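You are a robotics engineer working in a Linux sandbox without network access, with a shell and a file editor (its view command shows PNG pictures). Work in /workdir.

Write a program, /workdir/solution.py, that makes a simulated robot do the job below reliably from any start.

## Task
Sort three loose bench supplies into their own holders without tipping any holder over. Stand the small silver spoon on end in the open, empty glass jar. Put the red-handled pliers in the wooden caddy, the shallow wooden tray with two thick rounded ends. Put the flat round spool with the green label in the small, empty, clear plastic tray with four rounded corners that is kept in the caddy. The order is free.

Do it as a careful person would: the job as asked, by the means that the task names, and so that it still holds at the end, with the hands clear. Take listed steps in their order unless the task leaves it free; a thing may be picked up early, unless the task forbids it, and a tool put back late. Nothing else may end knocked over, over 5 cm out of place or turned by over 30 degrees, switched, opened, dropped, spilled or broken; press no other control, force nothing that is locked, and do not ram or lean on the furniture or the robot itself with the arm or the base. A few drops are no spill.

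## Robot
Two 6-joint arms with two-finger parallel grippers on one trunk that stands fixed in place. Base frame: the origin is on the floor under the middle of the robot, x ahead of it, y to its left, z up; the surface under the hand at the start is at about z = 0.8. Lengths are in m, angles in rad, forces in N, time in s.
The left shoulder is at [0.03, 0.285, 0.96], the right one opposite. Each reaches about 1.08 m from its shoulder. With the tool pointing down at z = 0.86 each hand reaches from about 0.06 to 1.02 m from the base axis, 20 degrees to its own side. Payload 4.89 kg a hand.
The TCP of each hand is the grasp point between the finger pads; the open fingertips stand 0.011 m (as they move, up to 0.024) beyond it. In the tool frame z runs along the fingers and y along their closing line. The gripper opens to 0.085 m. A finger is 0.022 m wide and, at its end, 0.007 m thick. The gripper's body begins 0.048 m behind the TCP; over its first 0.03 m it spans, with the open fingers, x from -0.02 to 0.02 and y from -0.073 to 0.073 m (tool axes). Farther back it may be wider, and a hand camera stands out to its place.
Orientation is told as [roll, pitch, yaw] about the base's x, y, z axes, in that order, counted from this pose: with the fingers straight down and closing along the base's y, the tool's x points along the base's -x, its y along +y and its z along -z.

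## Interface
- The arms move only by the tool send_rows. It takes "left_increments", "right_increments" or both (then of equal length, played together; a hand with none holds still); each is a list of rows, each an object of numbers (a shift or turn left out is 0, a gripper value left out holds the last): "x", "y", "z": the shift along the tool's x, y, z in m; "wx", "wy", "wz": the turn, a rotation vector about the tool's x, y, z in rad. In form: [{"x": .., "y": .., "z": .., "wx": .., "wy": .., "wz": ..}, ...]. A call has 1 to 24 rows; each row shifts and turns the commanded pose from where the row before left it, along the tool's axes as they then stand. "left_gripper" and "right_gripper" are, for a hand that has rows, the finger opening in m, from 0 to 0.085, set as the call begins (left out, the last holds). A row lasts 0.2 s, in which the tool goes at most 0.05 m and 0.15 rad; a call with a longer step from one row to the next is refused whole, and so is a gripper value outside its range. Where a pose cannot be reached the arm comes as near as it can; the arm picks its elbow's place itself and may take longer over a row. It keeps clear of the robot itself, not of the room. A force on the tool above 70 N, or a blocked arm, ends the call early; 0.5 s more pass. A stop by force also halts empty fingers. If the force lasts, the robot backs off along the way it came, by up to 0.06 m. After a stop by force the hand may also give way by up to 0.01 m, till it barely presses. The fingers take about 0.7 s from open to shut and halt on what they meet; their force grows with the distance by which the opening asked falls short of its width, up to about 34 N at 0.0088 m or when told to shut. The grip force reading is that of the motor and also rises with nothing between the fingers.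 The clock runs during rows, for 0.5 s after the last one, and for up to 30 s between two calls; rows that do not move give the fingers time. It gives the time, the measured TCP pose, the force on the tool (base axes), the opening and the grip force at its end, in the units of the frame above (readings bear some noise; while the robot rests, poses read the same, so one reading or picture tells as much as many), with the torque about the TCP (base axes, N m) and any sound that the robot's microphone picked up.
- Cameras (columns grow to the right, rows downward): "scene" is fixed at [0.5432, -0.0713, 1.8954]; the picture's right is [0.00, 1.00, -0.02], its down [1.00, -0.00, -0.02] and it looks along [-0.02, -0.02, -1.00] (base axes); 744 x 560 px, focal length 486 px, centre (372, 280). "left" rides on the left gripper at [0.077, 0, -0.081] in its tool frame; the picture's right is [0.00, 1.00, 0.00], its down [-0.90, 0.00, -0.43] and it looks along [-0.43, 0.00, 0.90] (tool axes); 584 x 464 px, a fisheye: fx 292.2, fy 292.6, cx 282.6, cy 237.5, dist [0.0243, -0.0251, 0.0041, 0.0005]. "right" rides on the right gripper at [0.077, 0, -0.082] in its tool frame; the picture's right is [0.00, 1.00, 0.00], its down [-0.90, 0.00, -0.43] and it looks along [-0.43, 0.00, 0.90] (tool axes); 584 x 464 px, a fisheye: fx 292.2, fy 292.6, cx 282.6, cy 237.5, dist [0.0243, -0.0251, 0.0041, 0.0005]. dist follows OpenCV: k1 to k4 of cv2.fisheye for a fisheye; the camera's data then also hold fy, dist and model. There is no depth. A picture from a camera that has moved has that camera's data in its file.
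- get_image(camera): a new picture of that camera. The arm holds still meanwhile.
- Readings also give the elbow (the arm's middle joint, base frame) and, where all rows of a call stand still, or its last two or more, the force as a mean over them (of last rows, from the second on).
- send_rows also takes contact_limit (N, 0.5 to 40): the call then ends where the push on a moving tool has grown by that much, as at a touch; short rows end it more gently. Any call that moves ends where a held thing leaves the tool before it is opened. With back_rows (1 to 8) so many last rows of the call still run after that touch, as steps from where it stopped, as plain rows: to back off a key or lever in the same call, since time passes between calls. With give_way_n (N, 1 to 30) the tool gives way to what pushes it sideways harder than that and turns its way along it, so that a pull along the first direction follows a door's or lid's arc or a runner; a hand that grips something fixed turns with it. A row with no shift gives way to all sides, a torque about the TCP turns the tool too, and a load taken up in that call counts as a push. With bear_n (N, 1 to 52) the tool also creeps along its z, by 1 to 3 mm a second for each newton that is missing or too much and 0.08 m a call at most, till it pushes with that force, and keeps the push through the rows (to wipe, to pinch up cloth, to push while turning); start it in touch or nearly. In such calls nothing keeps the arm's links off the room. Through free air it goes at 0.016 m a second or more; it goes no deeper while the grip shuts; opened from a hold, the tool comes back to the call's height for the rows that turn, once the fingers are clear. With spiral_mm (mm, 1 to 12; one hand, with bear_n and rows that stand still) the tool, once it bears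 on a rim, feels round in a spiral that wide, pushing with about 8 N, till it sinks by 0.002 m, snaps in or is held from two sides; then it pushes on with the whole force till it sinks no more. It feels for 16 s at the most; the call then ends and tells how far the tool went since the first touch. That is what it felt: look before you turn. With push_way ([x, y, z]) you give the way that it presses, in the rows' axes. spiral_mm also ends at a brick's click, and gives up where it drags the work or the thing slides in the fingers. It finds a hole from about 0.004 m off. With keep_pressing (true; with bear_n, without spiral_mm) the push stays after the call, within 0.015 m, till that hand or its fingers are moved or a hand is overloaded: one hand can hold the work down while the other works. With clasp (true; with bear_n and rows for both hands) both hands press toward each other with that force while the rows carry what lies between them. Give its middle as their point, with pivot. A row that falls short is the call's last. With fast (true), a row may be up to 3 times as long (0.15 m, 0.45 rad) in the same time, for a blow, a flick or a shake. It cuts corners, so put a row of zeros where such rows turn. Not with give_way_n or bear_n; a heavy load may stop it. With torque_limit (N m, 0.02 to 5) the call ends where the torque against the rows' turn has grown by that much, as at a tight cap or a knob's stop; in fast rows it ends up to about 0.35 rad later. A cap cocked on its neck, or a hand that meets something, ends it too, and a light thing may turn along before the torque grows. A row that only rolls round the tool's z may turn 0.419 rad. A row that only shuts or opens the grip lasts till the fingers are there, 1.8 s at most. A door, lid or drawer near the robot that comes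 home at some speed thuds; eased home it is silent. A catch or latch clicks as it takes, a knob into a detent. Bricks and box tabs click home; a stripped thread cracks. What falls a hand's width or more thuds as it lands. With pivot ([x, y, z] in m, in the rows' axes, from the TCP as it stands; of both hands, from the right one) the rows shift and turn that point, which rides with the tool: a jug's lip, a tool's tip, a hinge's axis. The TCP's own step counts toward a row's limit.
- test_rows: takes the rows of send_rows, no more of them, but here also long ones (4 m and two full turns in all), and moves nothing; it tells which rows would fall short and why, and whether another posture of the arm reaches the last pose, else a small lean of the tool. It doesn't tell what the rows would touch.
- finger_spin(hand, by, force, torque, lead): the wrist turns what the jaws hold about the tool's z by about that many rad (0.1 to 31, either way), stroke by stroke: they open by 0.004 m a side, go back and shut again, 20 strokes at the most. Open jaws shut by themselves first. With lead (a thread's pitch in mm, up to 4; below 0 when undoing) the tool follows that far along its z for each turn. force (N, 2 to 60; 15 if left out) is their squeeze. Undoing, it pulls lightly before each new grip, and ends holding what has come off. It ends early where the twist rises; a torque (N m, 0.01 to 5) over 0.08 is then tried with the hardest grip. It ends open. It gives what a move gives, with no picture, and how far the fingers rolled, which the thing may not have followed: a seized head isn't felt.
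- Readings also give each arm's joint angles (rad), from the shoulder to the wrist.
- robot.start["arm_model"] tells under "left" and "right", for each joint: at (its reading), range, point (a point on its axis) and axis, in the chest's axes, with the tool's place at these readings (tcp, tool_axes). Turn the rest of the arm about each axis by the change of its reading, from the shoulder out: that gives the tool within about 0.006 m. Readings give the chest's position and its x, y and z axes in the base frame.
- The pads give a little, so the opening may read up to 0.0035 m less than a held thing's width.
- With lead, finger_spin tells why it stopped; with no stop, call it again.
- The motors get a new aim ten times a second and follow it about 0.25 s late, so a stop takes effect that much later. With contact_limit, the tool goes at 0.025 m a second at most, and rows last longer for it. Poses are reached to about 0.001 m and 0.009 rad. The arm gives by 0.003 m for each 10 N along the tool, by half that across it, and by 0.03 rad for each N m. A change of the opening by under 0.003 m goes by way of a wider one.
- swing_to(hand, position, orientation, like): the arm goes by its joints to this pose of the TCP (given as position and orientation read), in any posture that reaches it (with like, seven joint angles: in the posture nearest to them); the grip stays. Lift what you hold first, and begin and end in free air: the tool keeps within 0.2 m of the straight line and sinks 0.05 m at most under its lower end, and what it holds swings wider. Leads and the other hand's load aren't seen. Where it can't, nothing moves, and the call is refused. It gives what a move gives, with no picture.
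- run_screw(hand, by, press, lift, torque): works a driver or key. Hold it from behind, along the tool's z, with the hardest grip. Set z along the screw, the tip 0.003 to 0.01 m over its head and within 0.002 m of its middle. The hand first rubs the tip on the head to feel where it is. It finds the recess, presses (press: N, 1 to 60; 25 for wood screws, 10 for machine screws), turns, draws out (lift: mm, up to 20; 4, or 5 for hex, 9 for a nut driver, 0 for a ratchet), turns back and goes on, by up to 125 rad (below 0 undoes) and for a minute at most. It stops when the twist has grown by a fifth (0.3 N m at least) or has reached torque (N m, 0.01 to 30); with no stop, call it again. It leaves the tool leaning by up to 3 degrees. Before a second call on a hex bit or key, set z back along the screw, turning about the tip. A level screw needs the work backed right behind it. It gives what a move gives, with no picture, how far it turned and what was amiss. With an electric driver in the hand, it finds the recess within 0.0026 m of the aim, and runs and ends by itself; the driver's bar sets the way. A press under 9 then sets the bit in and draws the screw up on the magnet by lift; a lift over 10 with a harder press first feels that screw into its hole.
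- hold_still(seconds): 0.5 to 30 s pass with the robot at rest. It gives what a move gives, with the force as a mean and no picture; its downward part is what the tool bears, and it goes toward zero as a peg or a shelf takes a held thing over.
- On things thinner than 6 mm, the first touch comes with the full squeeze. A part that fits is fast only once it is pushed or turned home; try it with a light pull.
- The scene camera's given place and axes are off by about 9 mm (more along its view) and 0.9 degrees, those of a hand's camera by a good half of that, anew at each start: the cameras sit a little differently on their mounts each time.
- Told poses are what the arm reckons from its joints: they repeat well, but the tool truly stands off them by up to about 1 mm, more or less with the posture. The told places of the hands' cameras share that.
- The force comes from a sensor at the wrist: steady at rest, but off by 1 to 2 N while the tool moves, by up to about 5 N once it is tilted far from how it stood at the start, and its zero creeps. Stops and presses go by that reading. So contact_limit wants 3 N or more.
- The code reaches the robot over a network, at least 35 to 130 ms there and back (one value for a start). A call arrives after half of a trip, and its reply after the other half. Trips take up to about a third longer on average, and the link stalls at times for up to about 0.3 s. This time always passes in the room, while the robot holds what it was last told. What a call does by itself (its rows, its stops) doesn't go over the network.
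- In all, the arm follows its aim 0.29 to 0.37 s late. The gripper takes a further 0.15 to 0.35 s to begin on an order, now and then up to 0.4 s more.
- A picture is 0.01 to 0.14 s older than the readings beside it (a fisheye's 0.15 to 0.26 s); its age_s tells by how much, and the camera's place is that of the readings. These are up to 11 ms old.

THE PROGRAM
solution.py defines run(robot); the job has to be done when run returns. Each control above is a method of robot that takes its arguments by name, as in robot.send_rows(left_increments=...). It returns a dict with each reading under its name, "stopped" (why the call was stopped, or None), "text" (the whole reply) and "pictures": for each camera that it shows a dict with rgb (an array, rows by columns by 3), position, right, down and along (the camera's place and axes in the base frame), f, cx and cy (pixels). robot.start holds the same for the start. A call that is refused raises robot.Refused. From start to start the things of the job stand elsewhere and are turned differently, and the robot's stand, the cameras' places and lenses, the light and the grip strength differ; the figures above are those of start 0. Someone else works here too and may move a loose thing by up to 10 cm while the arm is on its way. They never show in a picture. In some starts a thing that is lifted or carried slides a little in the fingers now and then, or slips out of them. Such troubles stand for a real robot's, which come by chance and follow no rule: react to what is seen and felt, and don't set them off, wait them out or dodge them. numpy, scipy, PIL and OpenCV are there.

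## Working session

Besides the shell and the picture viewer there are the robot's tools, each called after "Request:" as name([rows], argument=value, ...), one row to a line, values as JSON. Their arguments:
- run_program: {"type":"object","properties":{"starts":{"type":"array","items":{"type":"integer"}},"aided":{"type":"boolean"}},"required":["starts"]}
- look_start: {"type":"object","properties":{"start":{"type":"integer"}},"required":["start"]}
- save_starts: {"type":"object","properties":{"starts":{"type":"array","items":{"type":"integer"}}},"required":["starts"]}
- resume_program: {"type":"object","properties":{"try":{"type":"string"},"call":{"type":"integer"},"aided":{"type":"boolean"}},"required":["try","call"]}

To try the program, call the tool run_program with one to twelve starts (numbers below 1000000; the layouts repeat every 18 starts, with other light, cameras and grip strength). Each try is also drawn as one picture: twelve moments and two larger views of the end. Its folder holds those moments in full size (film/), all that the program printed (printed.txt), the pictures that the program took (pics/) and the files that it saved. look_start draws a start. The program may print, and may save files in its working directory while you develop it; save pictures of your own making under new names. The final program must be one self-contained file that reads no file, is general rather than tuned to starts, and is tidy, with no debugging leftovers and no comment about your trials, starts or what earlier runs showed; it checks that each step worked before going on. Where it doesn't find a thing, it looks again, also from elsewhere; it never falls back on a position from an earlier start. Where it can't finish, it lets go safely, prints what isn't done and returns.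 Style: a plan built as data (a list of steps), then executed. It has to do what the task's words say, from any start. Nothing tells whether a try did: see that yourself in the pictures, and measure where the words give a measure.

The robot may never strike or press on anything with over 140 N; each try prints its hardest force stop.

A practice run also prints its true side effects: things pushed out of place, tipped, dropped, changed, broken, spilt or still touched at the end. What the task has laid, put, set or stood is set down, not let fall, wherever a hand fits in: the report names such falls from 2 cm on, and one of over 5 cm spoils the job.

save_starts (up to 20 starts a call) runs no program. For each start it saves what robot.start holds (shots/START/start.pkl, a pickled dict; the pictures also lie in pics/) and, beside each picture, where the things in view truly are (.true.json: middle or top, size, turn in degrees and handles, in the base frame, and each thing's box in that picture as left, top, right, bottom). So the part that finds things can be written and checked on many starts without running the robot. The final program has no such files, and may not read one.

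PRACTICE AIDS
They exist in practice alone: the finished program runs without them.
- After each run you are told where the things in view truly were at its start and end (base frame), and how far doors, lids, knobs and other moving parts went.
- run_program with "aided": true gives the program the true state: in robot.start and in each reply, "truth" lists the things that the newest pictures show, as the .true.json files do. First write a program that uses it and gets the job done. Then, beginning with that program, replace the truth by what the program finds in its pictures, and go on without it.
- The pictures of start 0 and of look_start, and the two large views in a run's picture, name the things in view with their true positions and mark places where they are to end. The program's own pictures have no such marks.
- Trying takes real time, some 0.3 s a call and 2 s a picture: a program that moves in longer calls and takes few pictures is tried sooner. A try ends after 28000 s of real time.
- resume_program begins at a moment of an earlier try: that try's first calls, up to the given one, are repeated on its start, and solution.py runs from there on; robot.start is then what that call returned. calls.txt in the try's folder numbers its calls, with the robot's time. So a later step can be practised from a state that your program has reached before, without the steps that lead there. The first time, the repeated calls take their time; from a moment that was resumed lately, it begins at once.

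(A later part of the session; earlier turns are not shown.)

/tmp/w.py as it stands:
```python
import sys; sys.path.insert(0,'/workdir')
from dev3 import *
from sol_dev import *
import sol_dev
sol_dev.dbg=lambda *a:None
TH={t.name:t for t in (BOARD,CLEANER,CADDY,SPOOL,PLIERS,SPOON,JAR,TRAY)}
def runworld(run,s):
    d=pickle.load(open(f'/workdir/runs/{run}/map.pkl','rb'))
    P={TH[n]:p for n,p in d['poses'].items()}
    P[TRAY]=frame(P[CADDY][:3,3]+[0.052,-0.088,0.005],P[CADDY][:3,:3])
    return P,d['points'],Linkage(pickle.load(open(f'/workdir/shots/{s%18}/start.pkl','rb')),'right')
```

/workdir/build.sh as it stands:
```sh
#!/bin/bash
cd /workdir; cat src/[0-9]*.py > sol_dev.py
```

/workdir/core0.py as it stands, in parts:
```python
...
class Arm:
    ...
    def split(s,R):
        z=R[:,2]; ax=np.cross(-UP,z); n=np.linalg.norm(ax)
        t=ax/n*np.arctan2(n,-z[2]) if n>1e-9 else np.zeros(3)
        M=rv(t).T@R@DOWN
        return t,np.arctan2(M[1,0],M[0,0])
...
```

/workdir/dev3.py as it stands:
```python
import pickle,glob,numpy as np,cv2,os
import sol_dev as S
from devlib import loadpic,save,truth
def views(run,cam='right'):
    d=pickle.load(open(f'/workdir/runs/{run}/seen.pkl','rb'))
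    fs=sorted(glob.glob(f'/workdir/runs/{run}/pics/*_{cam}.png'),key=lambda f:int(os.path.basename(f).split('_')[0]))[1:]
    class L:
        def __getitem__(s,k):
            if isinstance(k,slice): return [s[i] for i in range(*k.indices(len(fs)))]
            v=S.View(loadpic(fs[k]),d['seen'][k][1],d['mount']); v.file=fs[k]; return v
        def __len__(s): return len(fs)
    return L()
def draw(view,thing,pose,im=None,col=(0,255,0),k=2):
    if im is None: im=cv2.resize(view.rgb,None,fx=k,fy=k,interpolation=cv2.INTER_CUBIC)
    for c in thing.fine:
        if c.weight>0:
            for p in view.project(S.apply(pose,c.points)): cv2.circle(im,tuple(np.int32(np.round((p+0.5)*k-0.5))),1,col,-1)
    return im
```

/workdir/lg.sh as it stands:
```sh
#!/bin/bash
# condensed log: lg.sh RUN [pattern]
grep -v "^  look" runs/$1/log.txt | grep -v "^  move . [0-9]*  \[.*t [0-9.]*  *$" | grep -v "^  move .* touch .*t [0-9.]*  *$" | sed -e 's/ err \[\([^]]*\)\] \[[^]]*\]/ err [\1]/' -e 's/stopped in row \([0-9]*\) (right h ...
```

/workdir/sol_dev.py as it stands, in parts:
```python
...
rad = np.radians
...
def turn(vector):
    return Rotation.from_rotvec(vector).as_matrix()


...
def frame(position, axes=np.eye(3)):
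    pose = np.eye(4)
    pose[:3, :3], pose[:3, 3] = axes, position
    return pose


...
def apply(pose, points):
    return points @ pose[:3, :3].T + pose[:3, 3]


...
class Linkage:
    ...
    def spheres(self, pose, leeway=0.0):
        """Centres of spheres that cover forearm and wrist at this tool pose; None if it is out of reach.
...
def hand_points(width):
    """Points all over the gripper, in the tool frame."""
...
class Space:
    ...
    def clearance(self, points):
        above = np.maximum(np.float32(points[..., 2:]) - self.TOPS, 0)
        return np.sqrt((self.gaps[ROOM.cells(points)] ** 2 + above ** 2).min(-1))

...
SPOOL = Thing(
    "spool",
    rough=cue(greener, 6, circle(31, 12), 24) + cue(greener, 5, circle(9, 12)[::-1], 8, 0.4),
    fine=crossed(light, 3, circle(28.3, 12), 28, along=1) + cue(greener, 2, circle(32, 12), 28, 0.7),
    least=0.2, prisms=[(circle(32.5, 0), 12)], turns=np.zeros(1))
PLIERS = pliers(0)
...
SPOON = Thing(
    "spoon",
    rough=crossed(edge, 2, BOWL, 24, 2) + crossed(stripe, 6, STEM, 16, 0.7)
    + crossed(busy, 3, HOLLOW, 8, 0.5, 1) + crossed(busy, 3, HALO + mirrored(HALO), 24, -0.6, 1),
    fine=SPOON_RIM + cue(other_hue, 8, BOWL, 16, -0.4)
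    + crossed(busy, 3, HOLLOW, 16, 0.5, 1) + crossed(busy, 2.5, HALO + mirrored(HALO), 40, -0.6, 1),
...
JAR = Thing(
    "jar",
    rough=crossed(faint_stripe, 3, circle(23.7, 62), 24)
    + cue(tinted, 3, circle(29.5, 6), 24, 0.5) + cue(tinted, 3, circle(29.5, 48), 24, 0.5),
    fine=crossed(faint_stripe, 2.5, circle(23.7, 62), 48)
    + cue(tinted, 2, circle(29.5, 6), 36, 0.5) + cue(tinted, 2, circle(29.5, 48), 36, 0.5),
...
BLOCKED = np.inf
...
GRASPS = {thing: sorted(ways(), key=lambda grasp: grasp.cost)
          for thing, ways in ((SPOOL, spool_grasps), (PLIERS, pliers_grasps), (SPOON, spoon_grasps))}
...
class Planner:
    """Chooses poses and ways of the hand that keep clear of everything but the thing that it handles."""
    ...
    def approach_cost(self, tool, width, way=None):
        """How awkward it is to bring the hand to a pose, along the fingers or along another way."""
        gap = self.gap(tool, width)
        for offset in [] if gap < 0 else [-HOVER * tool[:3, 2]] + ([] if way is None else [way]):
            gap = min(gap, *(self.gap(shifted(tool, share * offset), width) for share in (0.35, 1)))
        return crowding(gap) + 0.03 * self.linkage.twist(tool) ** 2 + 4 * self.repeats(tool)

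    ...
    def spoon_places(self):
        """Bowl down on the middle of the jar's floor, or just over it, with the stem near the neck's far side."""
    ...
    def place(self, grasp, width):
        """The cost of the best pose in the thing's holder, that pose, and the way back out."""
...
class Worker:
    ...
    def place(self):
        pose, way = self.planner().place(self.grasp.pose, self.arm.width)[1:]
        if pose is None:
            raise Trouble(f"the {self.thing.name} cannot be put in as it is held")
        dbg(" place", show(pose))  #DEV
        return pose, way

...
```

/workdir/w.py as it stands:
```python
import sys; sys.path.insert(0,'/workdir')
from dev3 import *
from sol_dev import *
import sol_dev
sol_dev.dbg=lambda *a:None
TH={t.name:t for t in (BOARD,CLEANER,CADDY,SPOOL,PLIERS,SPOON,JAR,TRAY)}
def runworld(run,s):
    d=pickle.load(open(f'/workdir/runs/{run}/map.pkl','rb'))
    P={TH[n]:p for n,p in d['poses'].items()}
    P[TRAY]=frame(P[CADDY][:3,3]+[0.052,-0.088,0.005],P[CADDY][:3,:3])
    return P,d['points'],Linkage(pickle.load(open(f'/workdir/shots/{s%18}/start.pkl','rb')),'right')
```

```bash
cd /workdir; ./lg.sh 016_start49 | sed -n "/== fetch \['pliers/,/== lay/p" | grep -v "propped\|options" | cut -c1-130; echo; ./lg.sh 016_start55 | sed -n "/== fetch \['spoon/,/== stand/p" | grep -v "propped\|find" | head -40 | cut -c1-130
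```

```text
== fetch ['pliers', 'caddy']
 grasp pliers 6.0 [-23.8 0.4 23.8] [180 -30 -6.] 0.071 True
 find pliers 1 [(0.49, '[1023 -73.4 800.] [0 0 5.6]')] [0.49, 0.45, 0.24, 0.19, 0.17] moved 4.2
 bottom 0.48 [-3 -0.6 0.] [0 0 0.9]
 grip 0 -> 0.0531 23.1 F [-1.4, -1.3, 3.7] t 184.9 
 rise 0.0013
 taken [0 -0.1 0.] [0 0 -0.]
 move r 5 [0.9763 -0.0764 0.8657] err [-1.1 -0.4 -1.1] w 0.0 F [1.3, -1.6, 0.8] t 188.6 LEFT row 5
 grip 0.02 -> 0.02 0.0 F [1.1, -1.3, 0.4] t 190.1 
!! the pliers slipped out of the fingers
== fetch ['pliers', 'caddy']
 TRUE pliers (1.005, -0.082, 0.808) 3.0 1 (0.798, 0.817) in tool [-2 -9 190.]
 find pliers 2 [(0.49, '[1007 -73.7 800.] [0 0 4.2]')] [0.49, 0.25, 0.22, 0.2] moved 8.7
 grasp pliers 5.2 [-21.7 -0.2 23.6] [180 20 -174.] 0.071 True
 find pliers 1 [(0.52, '[1008.8 -73.3 800.] [0 0 4.4]')] [0.52, 0.48, 0.25, 0.23, 0.19] moved 1.9
 move r 5 touch [0.9853 -0.0755 0.8268] err [-1 -0.2 3.2] w 0.0716 F [1.2, -1.5, 1.1] t 223.5 TOUCH
 bottom 0.39 [0.6 -0.3 0.] [0 0 -1.1]
 grip 0 -> 0.0531 23.1 F [-0.8, -0.2, 10.3] t 228.0 
 rise 0.0064
 grip 0.071 -> 0.0716 0.1 F [1.4, -0.5, 0.2] t 229.9 
!! the fingers did not shut well on the pliers
== fetch ['pliers', 'caddy']
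 TRUE pliers (1.005, -0.08, 0.808) 3.0 1 (0.798, 0.817) in tool [5 -5 189.]
 find pliers 2 [(0.49, '[1008.9 -73.6 800.] [0 0 2.5]')] [0.49, 0.27, 0.21, 0.21] moved 3.3
 grasp pliers 7.2 [-43.6 0.2 23.4] [180 -20 -6.] 0.072 True
 find pliers 1 [(0.51, '[1001.7 -73.7 800.] [0 0 4.]')] [0.51, 0.46, 0.28, 0.23, 0.2] moved 8.2
 move r 4 touch [0.9616 -0.0755 0.8261] err [-0.2 0.5 2.7] w 0.0716 F [1.9, -1.0, 2.0] t 258.0 TOUCH
 bottom 0.47 [-1.1 0.1 0.] [0 0 0.6]
 grip 0 -> 0.0551 22.4 F [-2.0, -0.6, 10.7] t 262.7 
 rise 0.0068
 grip 0.072 -> 0.0725 0.0 F [1.4, -1.2, 0.6] t 264.4 
!! the fingers did not shut well on the pliers
== fetch ['pliers', 'caddy']
 TRUE pliers (1.006, -0.08, 0.808) 1.0 1 (0.798, 0.817) in tool [1 -5 189.]
 find pliers 2 [(0.49, '[1008.7 -73.3 800.] [0 0 1.]')] [0.49, 0.29, 0.28, 0.19] moved 6.0
 grasp pliers 3.8 [-2.1 0 24.3] [180 -30 -0.] 0.068 True
 find pliers 1 [(0.51, '[1002.2 -73.5 800.] [0 0 2.5]')] [0.51, 0.47, 0.31, 0.23, 0.19] moved 7.5
 bottom 0.37 [0.2 -0.2 0.] [0 0 3.6]
 grip 0 -> 0.0493 22.8 F [0.5, -0.9, 3.2] t 309.0 
 rise 0.0013
 TRUE pliers (1.007, -0.08, 0.808) 1.0 1 (0.798, 0.817) in tool [-5 6 17.]
 taken [0 -0.8 0.] [0 0 -1.8]
 TRUE pliers (0.983, -0.081, 0.847) 1.0 1 (0.838, 0.857) in tool [-6 6 18.]
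 held pliers 0.28 0.34 change [7 -1.1 -12.1] [-2.6 -31.4 3.]
== lay_pliers ['pliers', 'caddy']

== fetch ['spoon', 'jar']
 grasp options 31 direct inf any 15.8
 grasp spoon 13.3 [14.9 0.5 26.9] [180 -33 -176.] 0.024 False
 bottom 0.22 [-2 -1.1 0.] [0 0 -3.]
 move r 2 touch [0.4723 -0.2025 0.8264] err [-0.3 1.3 1.5] w 0.0235 F [-1.0, -1.2, 1.0] t 244.8 TOUCH
 grip 0 -> 0.0061 24.6 F [-0.9, -1.5, 0.2] t 246.4 
 rise -0.0003
 TRUE spoon (0.455, -0.199, 0.807) -10.0 7 (0.798, 0.817) in tool [4 1 26.]
 taken [0.9 0.2 0.] [0 0 0.1]
 TRUE spoon (0.481, -0.202, 0.847) -10.0 7 (0.837, 0.856) in tool [4 1 26.]
 held spoon 0.19 0.21 change [-3.1 1.6 -5.8] [-1.9 -23 1.2]
 aside [553.7 -169.8 800.] [0 0 112.5]
 TRUE spoon (0.555, -0.172, 0.848) 114.0 7 (0.839, 0.857) in tool [2 -1 25.]
 held spoon 0.11 0.16 change [-2.4 0.2 -0.1] [-0.2 0 0.7]
 move r 4 touch [0.5467 -0.1571 0.8264] err [-0.4 0.6 2.5] w 0.0061 F [-0.4, 1.3, 1.1] t 266.6 TOUCH
 grip 0.0211 -> 0.0208 0.1 F [-0.4, 1.5, 0.3] t 268.0 
 grasp options 694 direct 8.8 any 0.7
 grasp spoon 0.7 [-21.8 0 27.1] [180 -19 -0.] 0.024 True
 TRUE spoon (0.553, -0.171, 0.807) 115.0 13 (0.797, 0.818) in tool [13 -1 96.]
 bottom 0.45 [-1.7 -0.6 0.] [0 0 1.2]
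 grip 0 -> 0.0071 25.3 F [-1.4, 0.0, 3.7] t 296.2 
 rise -0.0005
 TRUE spoon (0.556, -0.17, 0.807) 113.0 0 (0.8, 0.814) in tool [15 0 26.]
 taken [-1 -0.1 0.] [0 0 -1.]
 TRUE spoon (0.561, -0.184, 0.85) 113.0 0 (0.843, 0.858) in tool [15 -1 27.]
 held spoon 0.55 0.57 change [0.1 -0.2 -0.4] [0.2 -0.9 -0.3]
== carry ['spoon', 'jar']
 place [819.4 -200.3 879.2] [0 77 160.]
 TRUE spoon (0.783, -0.238, 0.927) 160.0 28 (0.887, 0.966) in tool [15 2 25.]
 held spoon 0.32 0.39 change [-1 -0.3 0.7] [-0.4 -1.4 -0.5]
== stand_spoon ['spoon', 'jar']
== fetch ['spoon', 'jar']
 aside [554.9 -180.9 800.] [0 0 -174.5]
 TRUE spoon (0.554, -0.18, 0.846) -174.0 2 (0.837, 0.855) in tool [13 1 26.]
 held spoon 0.5 0.52 change [-0.1 -1 7.2] [-1.4 5.7 1.1]
 move r 4 touch [0.5747 -0.1791 0.8266] err [0.2 -0.3 2.5] w 0.0071 F [-0.4, -0.2, 1.0] t 321.2 TOUCH
 grip 0.0221 -> 0.0221 0.1 F [-0.4, -0.3, 0.1] t 322.6 
 grasp options 408 direct 8.8 any 0.7
 grasp spoon 0.7 [-21.8 0 27.1] [180 -19 -0.] 0.024 True
 TRUE spoon (0.554, -0.18, 0.807) -174.0 0 (0.8, 0.814) in tool [16 1 96.]
```

```bash
cat > /tmp/pl.py <<'E'
from w import *
runs={}
for r in sorted(glob.glob('/workdir/runs/01[126]_*')):
    r=r.split('/')[-1]; runs[int(r.split('start')[1])%18]=r
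g=GRASPS[SPOON][0]
for s,run in sorted(runs.items()):
    P,R,L=runworld(run,s); P.pop(SPOOL); P.pop(PLIERS)
    pl=Planner(L,R,P,SPOON); out=[]
    for dp in (0,-4,4):
        grasp=frame(g.pose[:3,3],turn([0,rad(dp),0])@g.pose[:3,:3])
        c,pose,way=pl.place(grasp,0.007)
        n=sum(pl.approach_cost(p@grasp,0.013,w)<BLOCKED for _,p,w in pl.spoon_places()) if dp==0 else ''
        if pose is None: out.append('BLOCKED'); continue
        t=pose@grasp; sp=L.spheres(t); pts=apply(t,hand_points(0.013))
        out.append('%.1f %s [arm %d floor %d hand %d]'%(c,n,1e3*(pl.space.clearance(sp).min()-0.057),1e3*(sp[:,2].min()-0.937),1e3*pl.space.clearance(pts).min()))
    print(s,np.round(P[JAR][:2,3],2),' | '.join(out),flush=True)
E
cd /tmp; timeout 560 python pl.py | cut -c1-160
```

```text
Traceback (most recent call last):
  File "/tmp/pl.py", line 11, in <module>
    c,pose,way=pl.place(grasp,0.007)
               ~~~~~~~~^^^^^^^^^^^^^
  File "/workdir/sol_dev.py", line 1003, in place
    for cost, pose, way in places:
                           ^^^^^^
  File "/workdir/sol_dev.py", line 991, in spoon_places
    jar = self.poses[JAR][:3, 3]
          ~~~~~~~~~~^^^^^
KeyError: <sol_dev.Thing object at 0x7f8afaff2a80>
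```

```bash
cd /workdir; for r in runs/01[126]_*; do echo -n "$(basename $r | cut -c10-) "; grep "find jar" $r/log.txt | head -1 | sed -e 's/.*)\] \[/[/' -e 's/ moved.*//' | cut -c1-12 | tr '\n' ' '; done; echo; ./lg.sh 016_start54 'jar' | cut -c1-140; sed -i 's/P,R,L=runworld(run,s); P.pop(SPOOL); P.pop(PLIERS)/P,R,L=runworld(run,s); P.pop(SPOOL); P.pop(PLIERS)\n    if JAR not in P: continue/' /tmp/pl.py; cd /tmp; timeout 500 python pl.py | cut -c1-160
```

```text
25 [0.28, 0.14, 26 [0.39, 0.17, 27 [0.24, 0.18, 29 [0.39, 0.15, 30 [0.4, 0.12,  31 [0.47, 0.18, 32 [0.41, 0.2,  33 [0.39, 0.21, 34 [0.29, 0.12, 35 [0.39, 0.11, 36 [0.35, 0.18, 37 [0.47, 0.21, 38 [0.18, 0.16, 39 [0.37, 0.15, 40 [0.39, 0.11, 41 [0.16, 0.07, 42 [0.42, 0.14, 43 [0.25, 0.15, 44 [0.4, 0.19,  45 [0.44, 0.16, 47 [0.4, 0.15,  46 [0.34, 0.12, 48 [0.38, 0.14, 49 [0.47, 0.22, 50 [0.35, 0.12, 51 [0.41, 0.2,  52 [0.34, 0.16, 53 [0.24, 0.16, 54 [0.16, 0.12, 55 [0.48, 0.18, 56 [0.36, 0.11, 57 [0.26, 0.15, 58 [0.39, 0.1,  
 find jar 16 [(0.16, '[928.6 -380.1 800.] [0 0 0.]')] [0.16, 0.12, 0.04] moved False
== fetch ['spoon', 'jar']
 find jar 16 [(0.22, '[641.9 -204.2 800.] [0 0 0.]')] [0.22, 0.2, 0.16, 0.15] moved False
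== carry ['spoon', 'jar']
 find jar 1 [(0.46, '[642.3 -204.2 800.] [0 0 0.]')] [0.46, 0.42, 0.2, 0.17, 0.12] moved 0.4
== stand_spoon ['spoon', 'jar']
 under jar 0.31
 rating 0.31 jar 0.31
 rating 0.33 jar 0.31
1 [ 0.8  -0.19] 8.1 20 [arm 19 floor 10 hand 3] | 9.0  [arm 32 floor 14 hand 2] | 9.7  [arm 21 floor 2 hand 5]
2 [ 0.47 -0.13] 8.1 26 [arm 33 floor 44 hand 3] | 9.0  [arm 4 floor 53 hand 2] | 7.3  [arm 64 floor 36 hand 5]
3 [ 0.62 -0.12] 8.1 19 [arm 5 floor 44 hand 3] | 9.0  [arm 15 floor 53 hand 2] | 7.4  [arm 13 floor 36 hand 5]
4 [ 0.41 -0.18] 8.1 21 [arm 12 floor 44 hand 3] | 9.0  [arm 25 floor 53 hand 2] | 7.3  [arm 72 floor 36 hand 5]
6 [ 0.65 -0.16] 8.1 9 [arm 31 floor 44 hand 3] | 9.0  [arm 3 floor 53 hand 2] | 7.3  [arm 38 floor 36 hand 5]
7 [ 0.57 -0.14] 8.1 20 [arm 28 floor 44 hand 3] | 9.0  [arm 7 floor 52 hand 2] | 7.4  [arm 31 floor 36 hand 5]
8 [ 0.79 -0.23] 8.1 22 [arm 37 floor 8 hand 3] | 9.0  [arm 35 floor 14 hand 2] | 7.3  [arm 79 floor 36 hand 5]
9 [ 0.56 -0.2 ] 8.1 21 [arm 4 floor 44 hand 3] | 9.0  [arm 3 floor 53 hand 2] | 7.3  [arm 78 floor 36 hand 5]
10 [ 0.61 -0.16] 8.1 29 [arm 14 floor 41 hand 3] | 9.0  [arm 13 floor 40 hand 2] | 7.3  [arm 81 floor 36 hand 5]
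11 [ 0.66 -0.22] 9.1 20 [arm 27 floor 26 hand 3] | 9.0  [arm 11 floor 31 hand 2] | 8.1  [arm 21 floor 5 hand 5]
12 [ 0.63 -0.09] 8.1 14 [arm 10 floor 29 hand 3] | 9.0  [arm 15 floor 49 hand 2] | 7.3  [arm 17 floor 36 hand 5]
13 [ 0.78 -0.21] 8.1 17 [arm 23 floor 9 hand 3] | 9.0  [arm 25 floor 17 hand 2] | 7.3  [arm 79 floor 36 hand 5]
14 [ 0.7  -0.13] 8.1 16 [arm 8 floor 8 hand 3] | 9.0  [arm 18 floor 27 hand 2] | 7.3  [arm 15 floor 36 hand 5]
15 [ 0.79 -0.2 ] 8.1 27 [arm 20 floor 7 hand 3] | 9.0  [arm 36 floor 14 hand 2] | 7.3  [arm 16 floor 36 hand 5]
16 [ 0.5  -0.14] 8.1 24 [arm 22 floor 37 hand 3] | 9.0  [arm 5 floor 37 hand 2] | 7.3  [arm 59 floor 36 hand 5]
17 [ 0.44 -0.08] 8.1 24 [arm 7 floor 37 hand 3] | 9.0  [arm 19 floor 53 hand 2] | 7.3  [arm 23 floor 36 hand 5]
```

```bash
cd /workdir && ls && wc -l src/*.py && cat final.sh
```

```text
build.sh
caltest.py
capmap.py
core0.py
det.py
dev2.py
dev3.py
devlib.py
ed.py
final.sh
lg.sh
log.txt
mont.py
mos.py
pics
runs
shots
sol_dev.py
sol_final.py
solution.py
src
st.py
st2.py
start0
stats_grasp.py
tab.py
w.py
   84 src/10_head.py
   23 src/15_dev.py
  134 src/20_arm.py
  156 src/30_view.py
   80 src/40_map.py
  156 src/50_fit.py
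  170 src/60_things.py
  270 src/70_plan.py
  581 src/80_work.py
 1654 total
#!/bin/bash
cd /workdir; ./build.sh
python - <<'P'
import re
s=''.join(l for l in open('sol_dev.py') if '#DEV' not in l)
s=re.sub(r'\n{4,}','\n\n\n',s)
s=re.sub(r'\n+(# -{20,})',r'\n\n\n\1',s)
open('sol_final.py','w').write(s.rstrip()+'\n')
P
```

```bash
cd /workdir && cat src/70_plan.py
```

```text
# ---------------------------------------------------------------- ways to take and to put

Grasp = collections.namedtuple("Grasp", "cost pose opening width direct")
HOVER, LIFT, PUSH = 0.07, 0.048, 0.06
DEEPEST_HOLD = 0.005        # with the fingertips farther below it, the spool would fall too far into the tray
BLOCKED = np.inf
MIDWAY = frame([0.55, -0.15, BENCH + 0.3], DOWN)


def grasp_at(x, side, pitch, width, height, roll=0.0):
    """The tool's pose in a thing's frame that pinches it at x, with the shut fingertips at this height."""
    axes, tip = tool_axes(side, pitch, roll), fingertip(width)
    position = [x, 0, 0] - axes @ [-0.006 * np.clip(pitch / rad(25), -1, 1), 0, tip - 0.003]
    position[2] = height + abs(axes[2]) @ [0.011, width / 2 + 0.011, tip]
    return frame(position, axes)


def tips_below(grasp, width):
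    """How far the fingertips stand below the underside of what they hold."""
    corners = box(-0.011, 0.011, -width / 2 - 0.003, width / 2 + 0.003, fingertip(width))
    return -apply(grasp, np.array(corners))[:, 2].min()


def spool_grasps():
    """The spool can go into the tray if the upright fingers hold its upper half only."""
    for side, pitch, (opening, cost) in itertools.product(
            range(0, 360, 10), (0, -15, 15, -30, 30), ((0.083, 0), (0.072, 2))):
        yield Grasp(cost + abs(pitch) / 10, grasp_at(0, rad(side), rad(pitch), 0.064, 0.0 if pitch else 0.0045),
                    opening, 0.064, pitch == 0)


def pliers_grasps():
    sites = ((0.002, 0.048, 0), (-0.02, 0.051, 1.5), (-0.042, 0.052, 4))
    for (x, width, cost), side, pitch, skew, slack in itertools.product(
            sites, (0, 180), range(-40, 51, 10), (0, -6, 6, -12, 12), (0.02, 0.011)):
        cost += abs(pitch) / 8 + (skew / 7) ** 2 + side / 360 + (slack < 0.015)
        yield Grasp(cost, grasp_at(x, rad(side + skew), rad(pitch), width, 0.0), width + slack, width, True)


def shutting_grasps():
    """Open pliers are narrowest at the front ends of their handles."""
    for (x, opening), side, pitch, skew in itertools.product(((0.012, 0.083), (0.02, 0.078)), (0, 180),
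                                                             range(-50, 51, 10), (0, -8, 8)):
        yield Grasp(100 * x + (pitch / 20) ** 2 + (skew / 7) ** 2,
                    grasp_at(x, rad(side + skew), rad(pitch), 0.046, 0.002), opening, 0.046, False)


def spoon_grasps():
    """The spoon can go into the jar if it is held by the stem, with the hand leaning away from the bowl.

    Fingers that shut askew roll it over. Beside a wall, the hand has to lean sideways.
    """
    for x, side, pitch, skew in itertools.product((-0.019, -0.024, -0.031, -0.008, 0.008), (0, 180), range(-30, 41, 7),
                                                  (0, -4, 4, -8, 8, -12, 12)):
        direct = x < -0.015 and side == 0 and pitch > 10
        cost = (skew / 3) ** 2 + (((pitch - 22) / 12) ** 2 + ((x + 0.015) / 0.005) ** 2 if direct
                                  else (pitch / 20) ** 2 + 8 + 100 * abs(x))
        yield Grasp(cost, grasp_at(x, rad(side + skew), rad(pitch), 0.006, 0.0), 0.024, 0.006, direct)
    for side, pitch, roll in itertools.product((0, 180), range(-45, 46, 15), (-8, 8, -15, 15, -22, 22)):
        yield Grasp(14 + (pitch / 20) ** 2 + (roll / 10) ** 2,
                    grasp_at(0.004, rad(side), rad(pitch), 0.005, 0.0, rad(roll)), 0.018, 0.005, False)


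GRASPS = {thing: sorted(ways(), key=lambda grasp: grasp.cost)
          for thing, ways in ((SPOOL, spool_grasps), (PLIERS, pliers_grasps), (SPOON, spoon_grasps))}


def in_jar(jar, bearing, lean, off):
    """The spoon standing in the jar with its hollow toward a bearing and its stem so far off the neck's middle."""
    axes = turn(UP * bearing) @ turn([0, np.pi / 2 - lean, 0])
    tip = jar + UP * JAR_FLOOR + heading(bearing) * ((JAR_HEIGHT - JAR_FLOOR) * np.tan(lean) - off)
    return frame(tip - axes @ [0.071, 0, 0.009], axes)


def pushed(pose, point, way):
    """The poses through which a thing slides and turns on the bench when a point of it is pushed."""
    step = way * PUSH / 6
    for _ in range(6):
        lever = point - pose[:3, 3]
        spin = turn(np.cross(lever, step) / (0.045 ** 2 + lever @ lever))
        point = point + step
        pose = frame(point - spin @ lever, spin @ pose[:3, :3])
        yield pose


def crowding(gap, ample=0.015):
    return BLOCKED if gap < 0.002 else (max(0.0, ample - gap) / 0.005) ** 2


def backed(tool, distance):
    return shifted(tool, -distance * tool[:3, 2])


def cheapest(options):
    return min(options, key=lambda option: option[0], default=(BLOCKED, None))


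class Planner:
    """Chooses poses and ways of the hand that keep clear of everything but the thing that it handles."""

    def __init__(self, linkage, points, poses, thing=None, tried=()):
        self.linkage, self.points, self.poses, self.thing, self.tried = linkage, points, poses, thing, tried
        self.flat = height_map(points)
        bodies = [apply(pose, other.body) for other, pose in poses.items() if other is not thing]
        self.space = Space(np.maximum(solid_relief(points), height_map(np.vstack([np.zeros((0, 3)), *bodies]))))

    def gap(self, tool, width, grasp=None, leeway=0.0):
        """The least distance from the arm, the hand and what it holds to anything else."""
        spheres = self.linkage.spheres(tool, leeway)
        if spheres is None:
            return -1.0
        local = hand_points(round(width, 3))
        points = apply(tool, local)
        links = np.minimum(self.space.clearance(spheres), spheres[:, 2] - BENCH - 0.08) - self.linkage.RADIUS - 0.01
        gaps = [links.min(), self.space.clearance(points).min(), points[local[:, 2] < -0.02, 2].min() - BENCH]
        if grasp is not None:
            points = apply(tool @ inv(grasp), self.thing.outline)
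            gaps += [self.space.clearance(points).min(), points[:, 2].min() - BENCH]
        return min(gaps)

    def repeats(self, tool):
        """How often the fingertips have been tried at this place before."""
        return sum(np.hypot(*apply(tool - other, 0.02 * UP)[:2]) < 0.012 and abs(tool[:, 1] @ other[:, 1]) > 0.9
                   for other in self.tried)

    def covers(self, pose):
        """Whether the thing, in this pose, is over the caddy's floor or over anything else."""
        if CADDY in self.poses and (abs((inv(self.poses[CADDY]) @ pose)[:2, 3]) < CADDY_INSIDE).all():
            return True
        return (self.space.floor_clearance(apply(pose, self.thing.body[::5])) == 0).mean() > 0.01

    def approach_cost(self, tool, width, way=None):
        """How awkward it is to bring the hand to a pose, along the fingers or along another way."""
        gap = self.gap(tool, width)
        for offset in [] if gap < 0 else [-HOVER * tool[:3, 2]] + ([] if way is None else [way]):
            gap = min(gap, *(self.gap(shifted(tool, share * offset), width) for share in (0.35, 1)))
        return crowding(gap) + 0.03 * self.linkage.twist(tool) ** 2 + 4 * self.repeats(tool)

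    def route(self, start, goal, width, grasp=None):
        """The lowest clear way to a goal: up, across and down."""
        def raised(pose, z):
            pose = shifted(pose, UP * (z - pose[2, 3]))
            inward = unit((self.linkage.foot - pose[:3, 3]) * [1, 1, 0])
            tries = (shifted(pose, inward * pull) for pull in np.arange(0, 0.1, 0.01))
            return next((each for each in tries if self.linkage.spheres(each) is not None), pose)

        for detour, rise in itertools.product(([], [MIDWAY]), np.arange(0, 0.3, 0.015)):
            corners = [raised(pose, max(start[2, 3], goal[2, 3]) + rise) for pose in (start, *detour, goal)]
            if all(self.gap(pose, width, grasp, 1) > 0.017
                   for a, b in zip(corners, corners[1:]) for pose in self.linkage.line(a, b, 0.02)):
                return [*corners, goal]
        raise Trouble("there is no clear way for the hand")

    def spool_places(self, grasp):
        """Over the tray, with the fingers as far off the caddy's walls as can be and the camera toward its middle."""
        if tips_below(grasp, 0.064) > DEEPEST_HOLD:
            return []
        poses = [frame(self.poses[TRAY][:3, 3] + 0.055 * UP, turn(UP * angle)) for angle in rad(np.arange(0, 360, 2))]
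        tools = [inv(self.poses[CADDY]) @ pose @ grasp for pose in poses]
        fingers = np.array(box(-0.011, 0.011, -0.044, 0.044))
        rooms = [min(0.012, (CADDY_INSIDE - abs(apply(tool, fingers)[:, :2])).min()) for tool in tools]
        places = [(2000 * (max(rooms) - room) + 10 * np.hypot(*(tool @ CAMERA)[:2, 3]), pose, 0.01 * UP)
                  for pose, tool, room in zip(poses, tools, rooms)]
        return sorted(places, key=lambda place: place[0])

    def pliers_places(self):
        """On the caddy's floor, where there is most room."""
        caddy, spots = self.poses[CADDY], []
        shifts = np.mgrid[-0.06:0.061:0.004, -0.08:0.081:0.004, CADDY_FLOOR - BENCH:1].reshape(3, -1).T
        body = np.vstack([PLIERS.outline[:90], PLIERS.body[::29]])
        for angle in rad(np.arange(0, 360, 5)):
            points = body @ turn(UP * angle).T + shifts[:, None]
            walls = (CADDY_INSIDE - abs(points[..., :2])).min((1, 2))
            inside = walls > 0.005
            points = apply(caddy, points[inside])
            gaps = self.space.floor_clearance(points)
            costs = ((np.maximum(0.012 - gaps.min(1), 0) / 0.006) ** 2
                     + (np.maximum(0.014 - walls[inside], 0) / 0.004) ** 2
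                     + 60 * (gaps < 0.002).mean(1) + 30 * (self.flat[ROOM.cells(points)] > 0).mean(1))
            spots += [(cost, caddy @ frame(shift, turn(UP * angle)), LIFT * UP)
                      for cost, shift in zip(costs, shifts[inside]) if cost < 12]
        return sorted(spots, key=lambda spot: spot[0])[:400]

    def spoon_places(self):
        """Bowl down on the middle of the jar's floor, or just over it, with the stem near the neck's far side."""
        jar = self.poses[JAR][:3, 3]
        for (lean, cost), rise, bearing in itertools.product(((rad(13), 0), (rad(18), 2)), (0, 0.004, 0.008),
                                                             rad(np.arange(0, 360, 10))):
            handle = apply(in_jar(jar, bearing, rad(30), 0.02), SPOON.outline[SPOON.outline[:, 0] < -0.04])
            cost_here = cost + 400 * rise + min(4, crowding(self.space.clearance(handle).min()))
            yield cost_here, shifted(in_jar(jar, bearing, lean, 0.014), rise * UP), (0.088 - rise) * UP

    def place(self, grasp, width):
        """The cost of the best pose in the thing's holder, that pose, and the way back out."""
        places = (self.spool_places(grasp) if self.thing is SPOOL else
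                  self.pliers_places if self.thing is PLIERS else self.spoon_places())
        best = (BLOCKED, None, None)
        for cost, pose, way in places:
            if cost < best[0]:
                best = cheapest([best, (cost + self.approach_cost(pose @ grasp, width + 0.006, way), pose, way)])
        return best

    def spare_place(self, grasp, width, spots):
        """A bare spot of the bench, between the given ones, from which the thing is easy to take."""
        random, ideal, options = np.random.default_rng(0), GRASPS[self.thing][0], []
        unmarked = ROOM.cell * cv2.distanceTransform(np.uint8(self.flat == 0), cv2.DIST_L2, 5)
        for shares in random.dirichlet(np.full(len(spots), 0.5), 2500):
            pose = frame(shares @ spots + [*random.normal(0, 0.015, 2), 0], turn(UP * random.uniform(0, 2 * np.pi)))
            points = apply(pose, self.thing.outline)
            room = min(self.space.floor_clearance(points).min(), unmarked[ROOM.cells(points)].min() + 0.005)
            if room > 0.01 and len(options) < 250:
                distance = np.linalg.norm(pose[:3, 3] - self.poses[self.thing][:3, 3])
                options.append((crowding(room, 0.025) + 5 * distance + self.approach_cost(pose @ grasp, width + 0.015)
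                                + 2 * self.approach_cost(pose @ ideal.pose, ideal.opening), pose))
        return cheapest(options)

    def reachable(self, grasps):
        """Those of the grasps that the hand can make, with their costs; less deep only if need be.

        What is mapped as low may be a mere shadow, so the fingers may feel for it if they have no better place.
        """
        def awkwardness(tool, opening):
            cost = self.approach_cost(tool, opening)
            return cost if cost < BLOCKED else 9 + bold.approach_cost(tool, opening)

        bold = Planner(self.linkage, self.points[self.points[:, 2] > BENCH + 0.018], self.poses, self.thing, self.tried)
        pose = self.poses[self.thing]
        ground = max(BENCH, apply(pose, self.thing.outline)[:, 2].min()) - 0.0015
        for rise in (0, 0.003, 0.006):
            raised = (grasp._replace(pose=shifted(grasp.pose, rise * UP)) for grasp in grasps)
            options = [(grasp.cost + awkwardness(pose @ grasp.pose, grasp.opening), grasp) for grasp in raised
                       if apply(pose @ grasp.pose, hand_points(grasp.width))[:, 2].min() > ground]
            if cheapest(options)[0] < BLOCKED:
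                return sorted((option for option in options if option[0] < BLOCKED), key=lambda option: option[0])
        raise DeadEnd(f"the hand cannot get at the {self.thing.name}")

    def grasp(self):
        """The best grasp; it is not direct if the thing has to be set aside and taken anew."""
        best, options = (BLOCKED, None), self.reachable(GRASPS[self.thing])
        for cost, grasp in [option for option in options if option[1].direct][:6]:
            if cost < best[0] - 3:
                best = cheapest([best, (cost + self.place(grasp.pose, grasp.width)[0], grasp)])
        dbg("  grasp options", len(options), "direct", round(best[0], 1), "any", round(options[0][0], 1))  #DEV
        return best[1] if best[0] < options[0][0] + 14 else options[0][1]._replace(direct=False)

    def pushes(self, goal):
        """Points of the thing's outline and ways to push them, costed by what it sweeps over and where it ends."""
        start = self.poses[self.thing]
        points, normals = trace(apply(start, self.thing.outline[:90]), 30)
        for (point, normal), angle in itertools.product(zip(points, normals), rad([0, -25, 25])):
            way = turn(UP * angle) @ -normal
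            poses = list(pushed(start, point, way))
            swept = np.mean([self.space.floor_clearance(apply(pose, self.thing.body[::9])) == 0 for pose in poses])
            if swept < 0.05:
                takeable = any(self.approach_cost(poses[-1] @ grasp.pose, grasp.opening) < 3
                               for grasp in GRASPS[self.thing][::11])
                yield 200 * swept + 100 * np.linalg.norm(poses[-1][:3, 3] - goal) - 6 * takeable, point, way

    def push(self, goal):
        """Two poses of the shut fingers, between which they push the thing into reach or toward a goal."""
        whole = Planner(self.linkage, self.points, self.poses)
        for _, point, way in sorted(self.pushes(goal), key=lambda option: option[0]):
            for pitch, side in itertools.product(rad([0, 18, 28, 36]), rad(np.arange(0, 360, 20))):
                tool = shifted(grasp_at(0, side, pitch, 0, 0.002), point)
                first, last = shifted(tool, -0.028 * way), shifted(tool, (PUSH - 0.012) * way)
                if whole.approach_cost(first, 0) < 7 and self.approach_cost(last, 0) < 7:
                    return first, last
        raise DeadEnd(f"the hand can neither take nor push the {self.thing.name}")
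```

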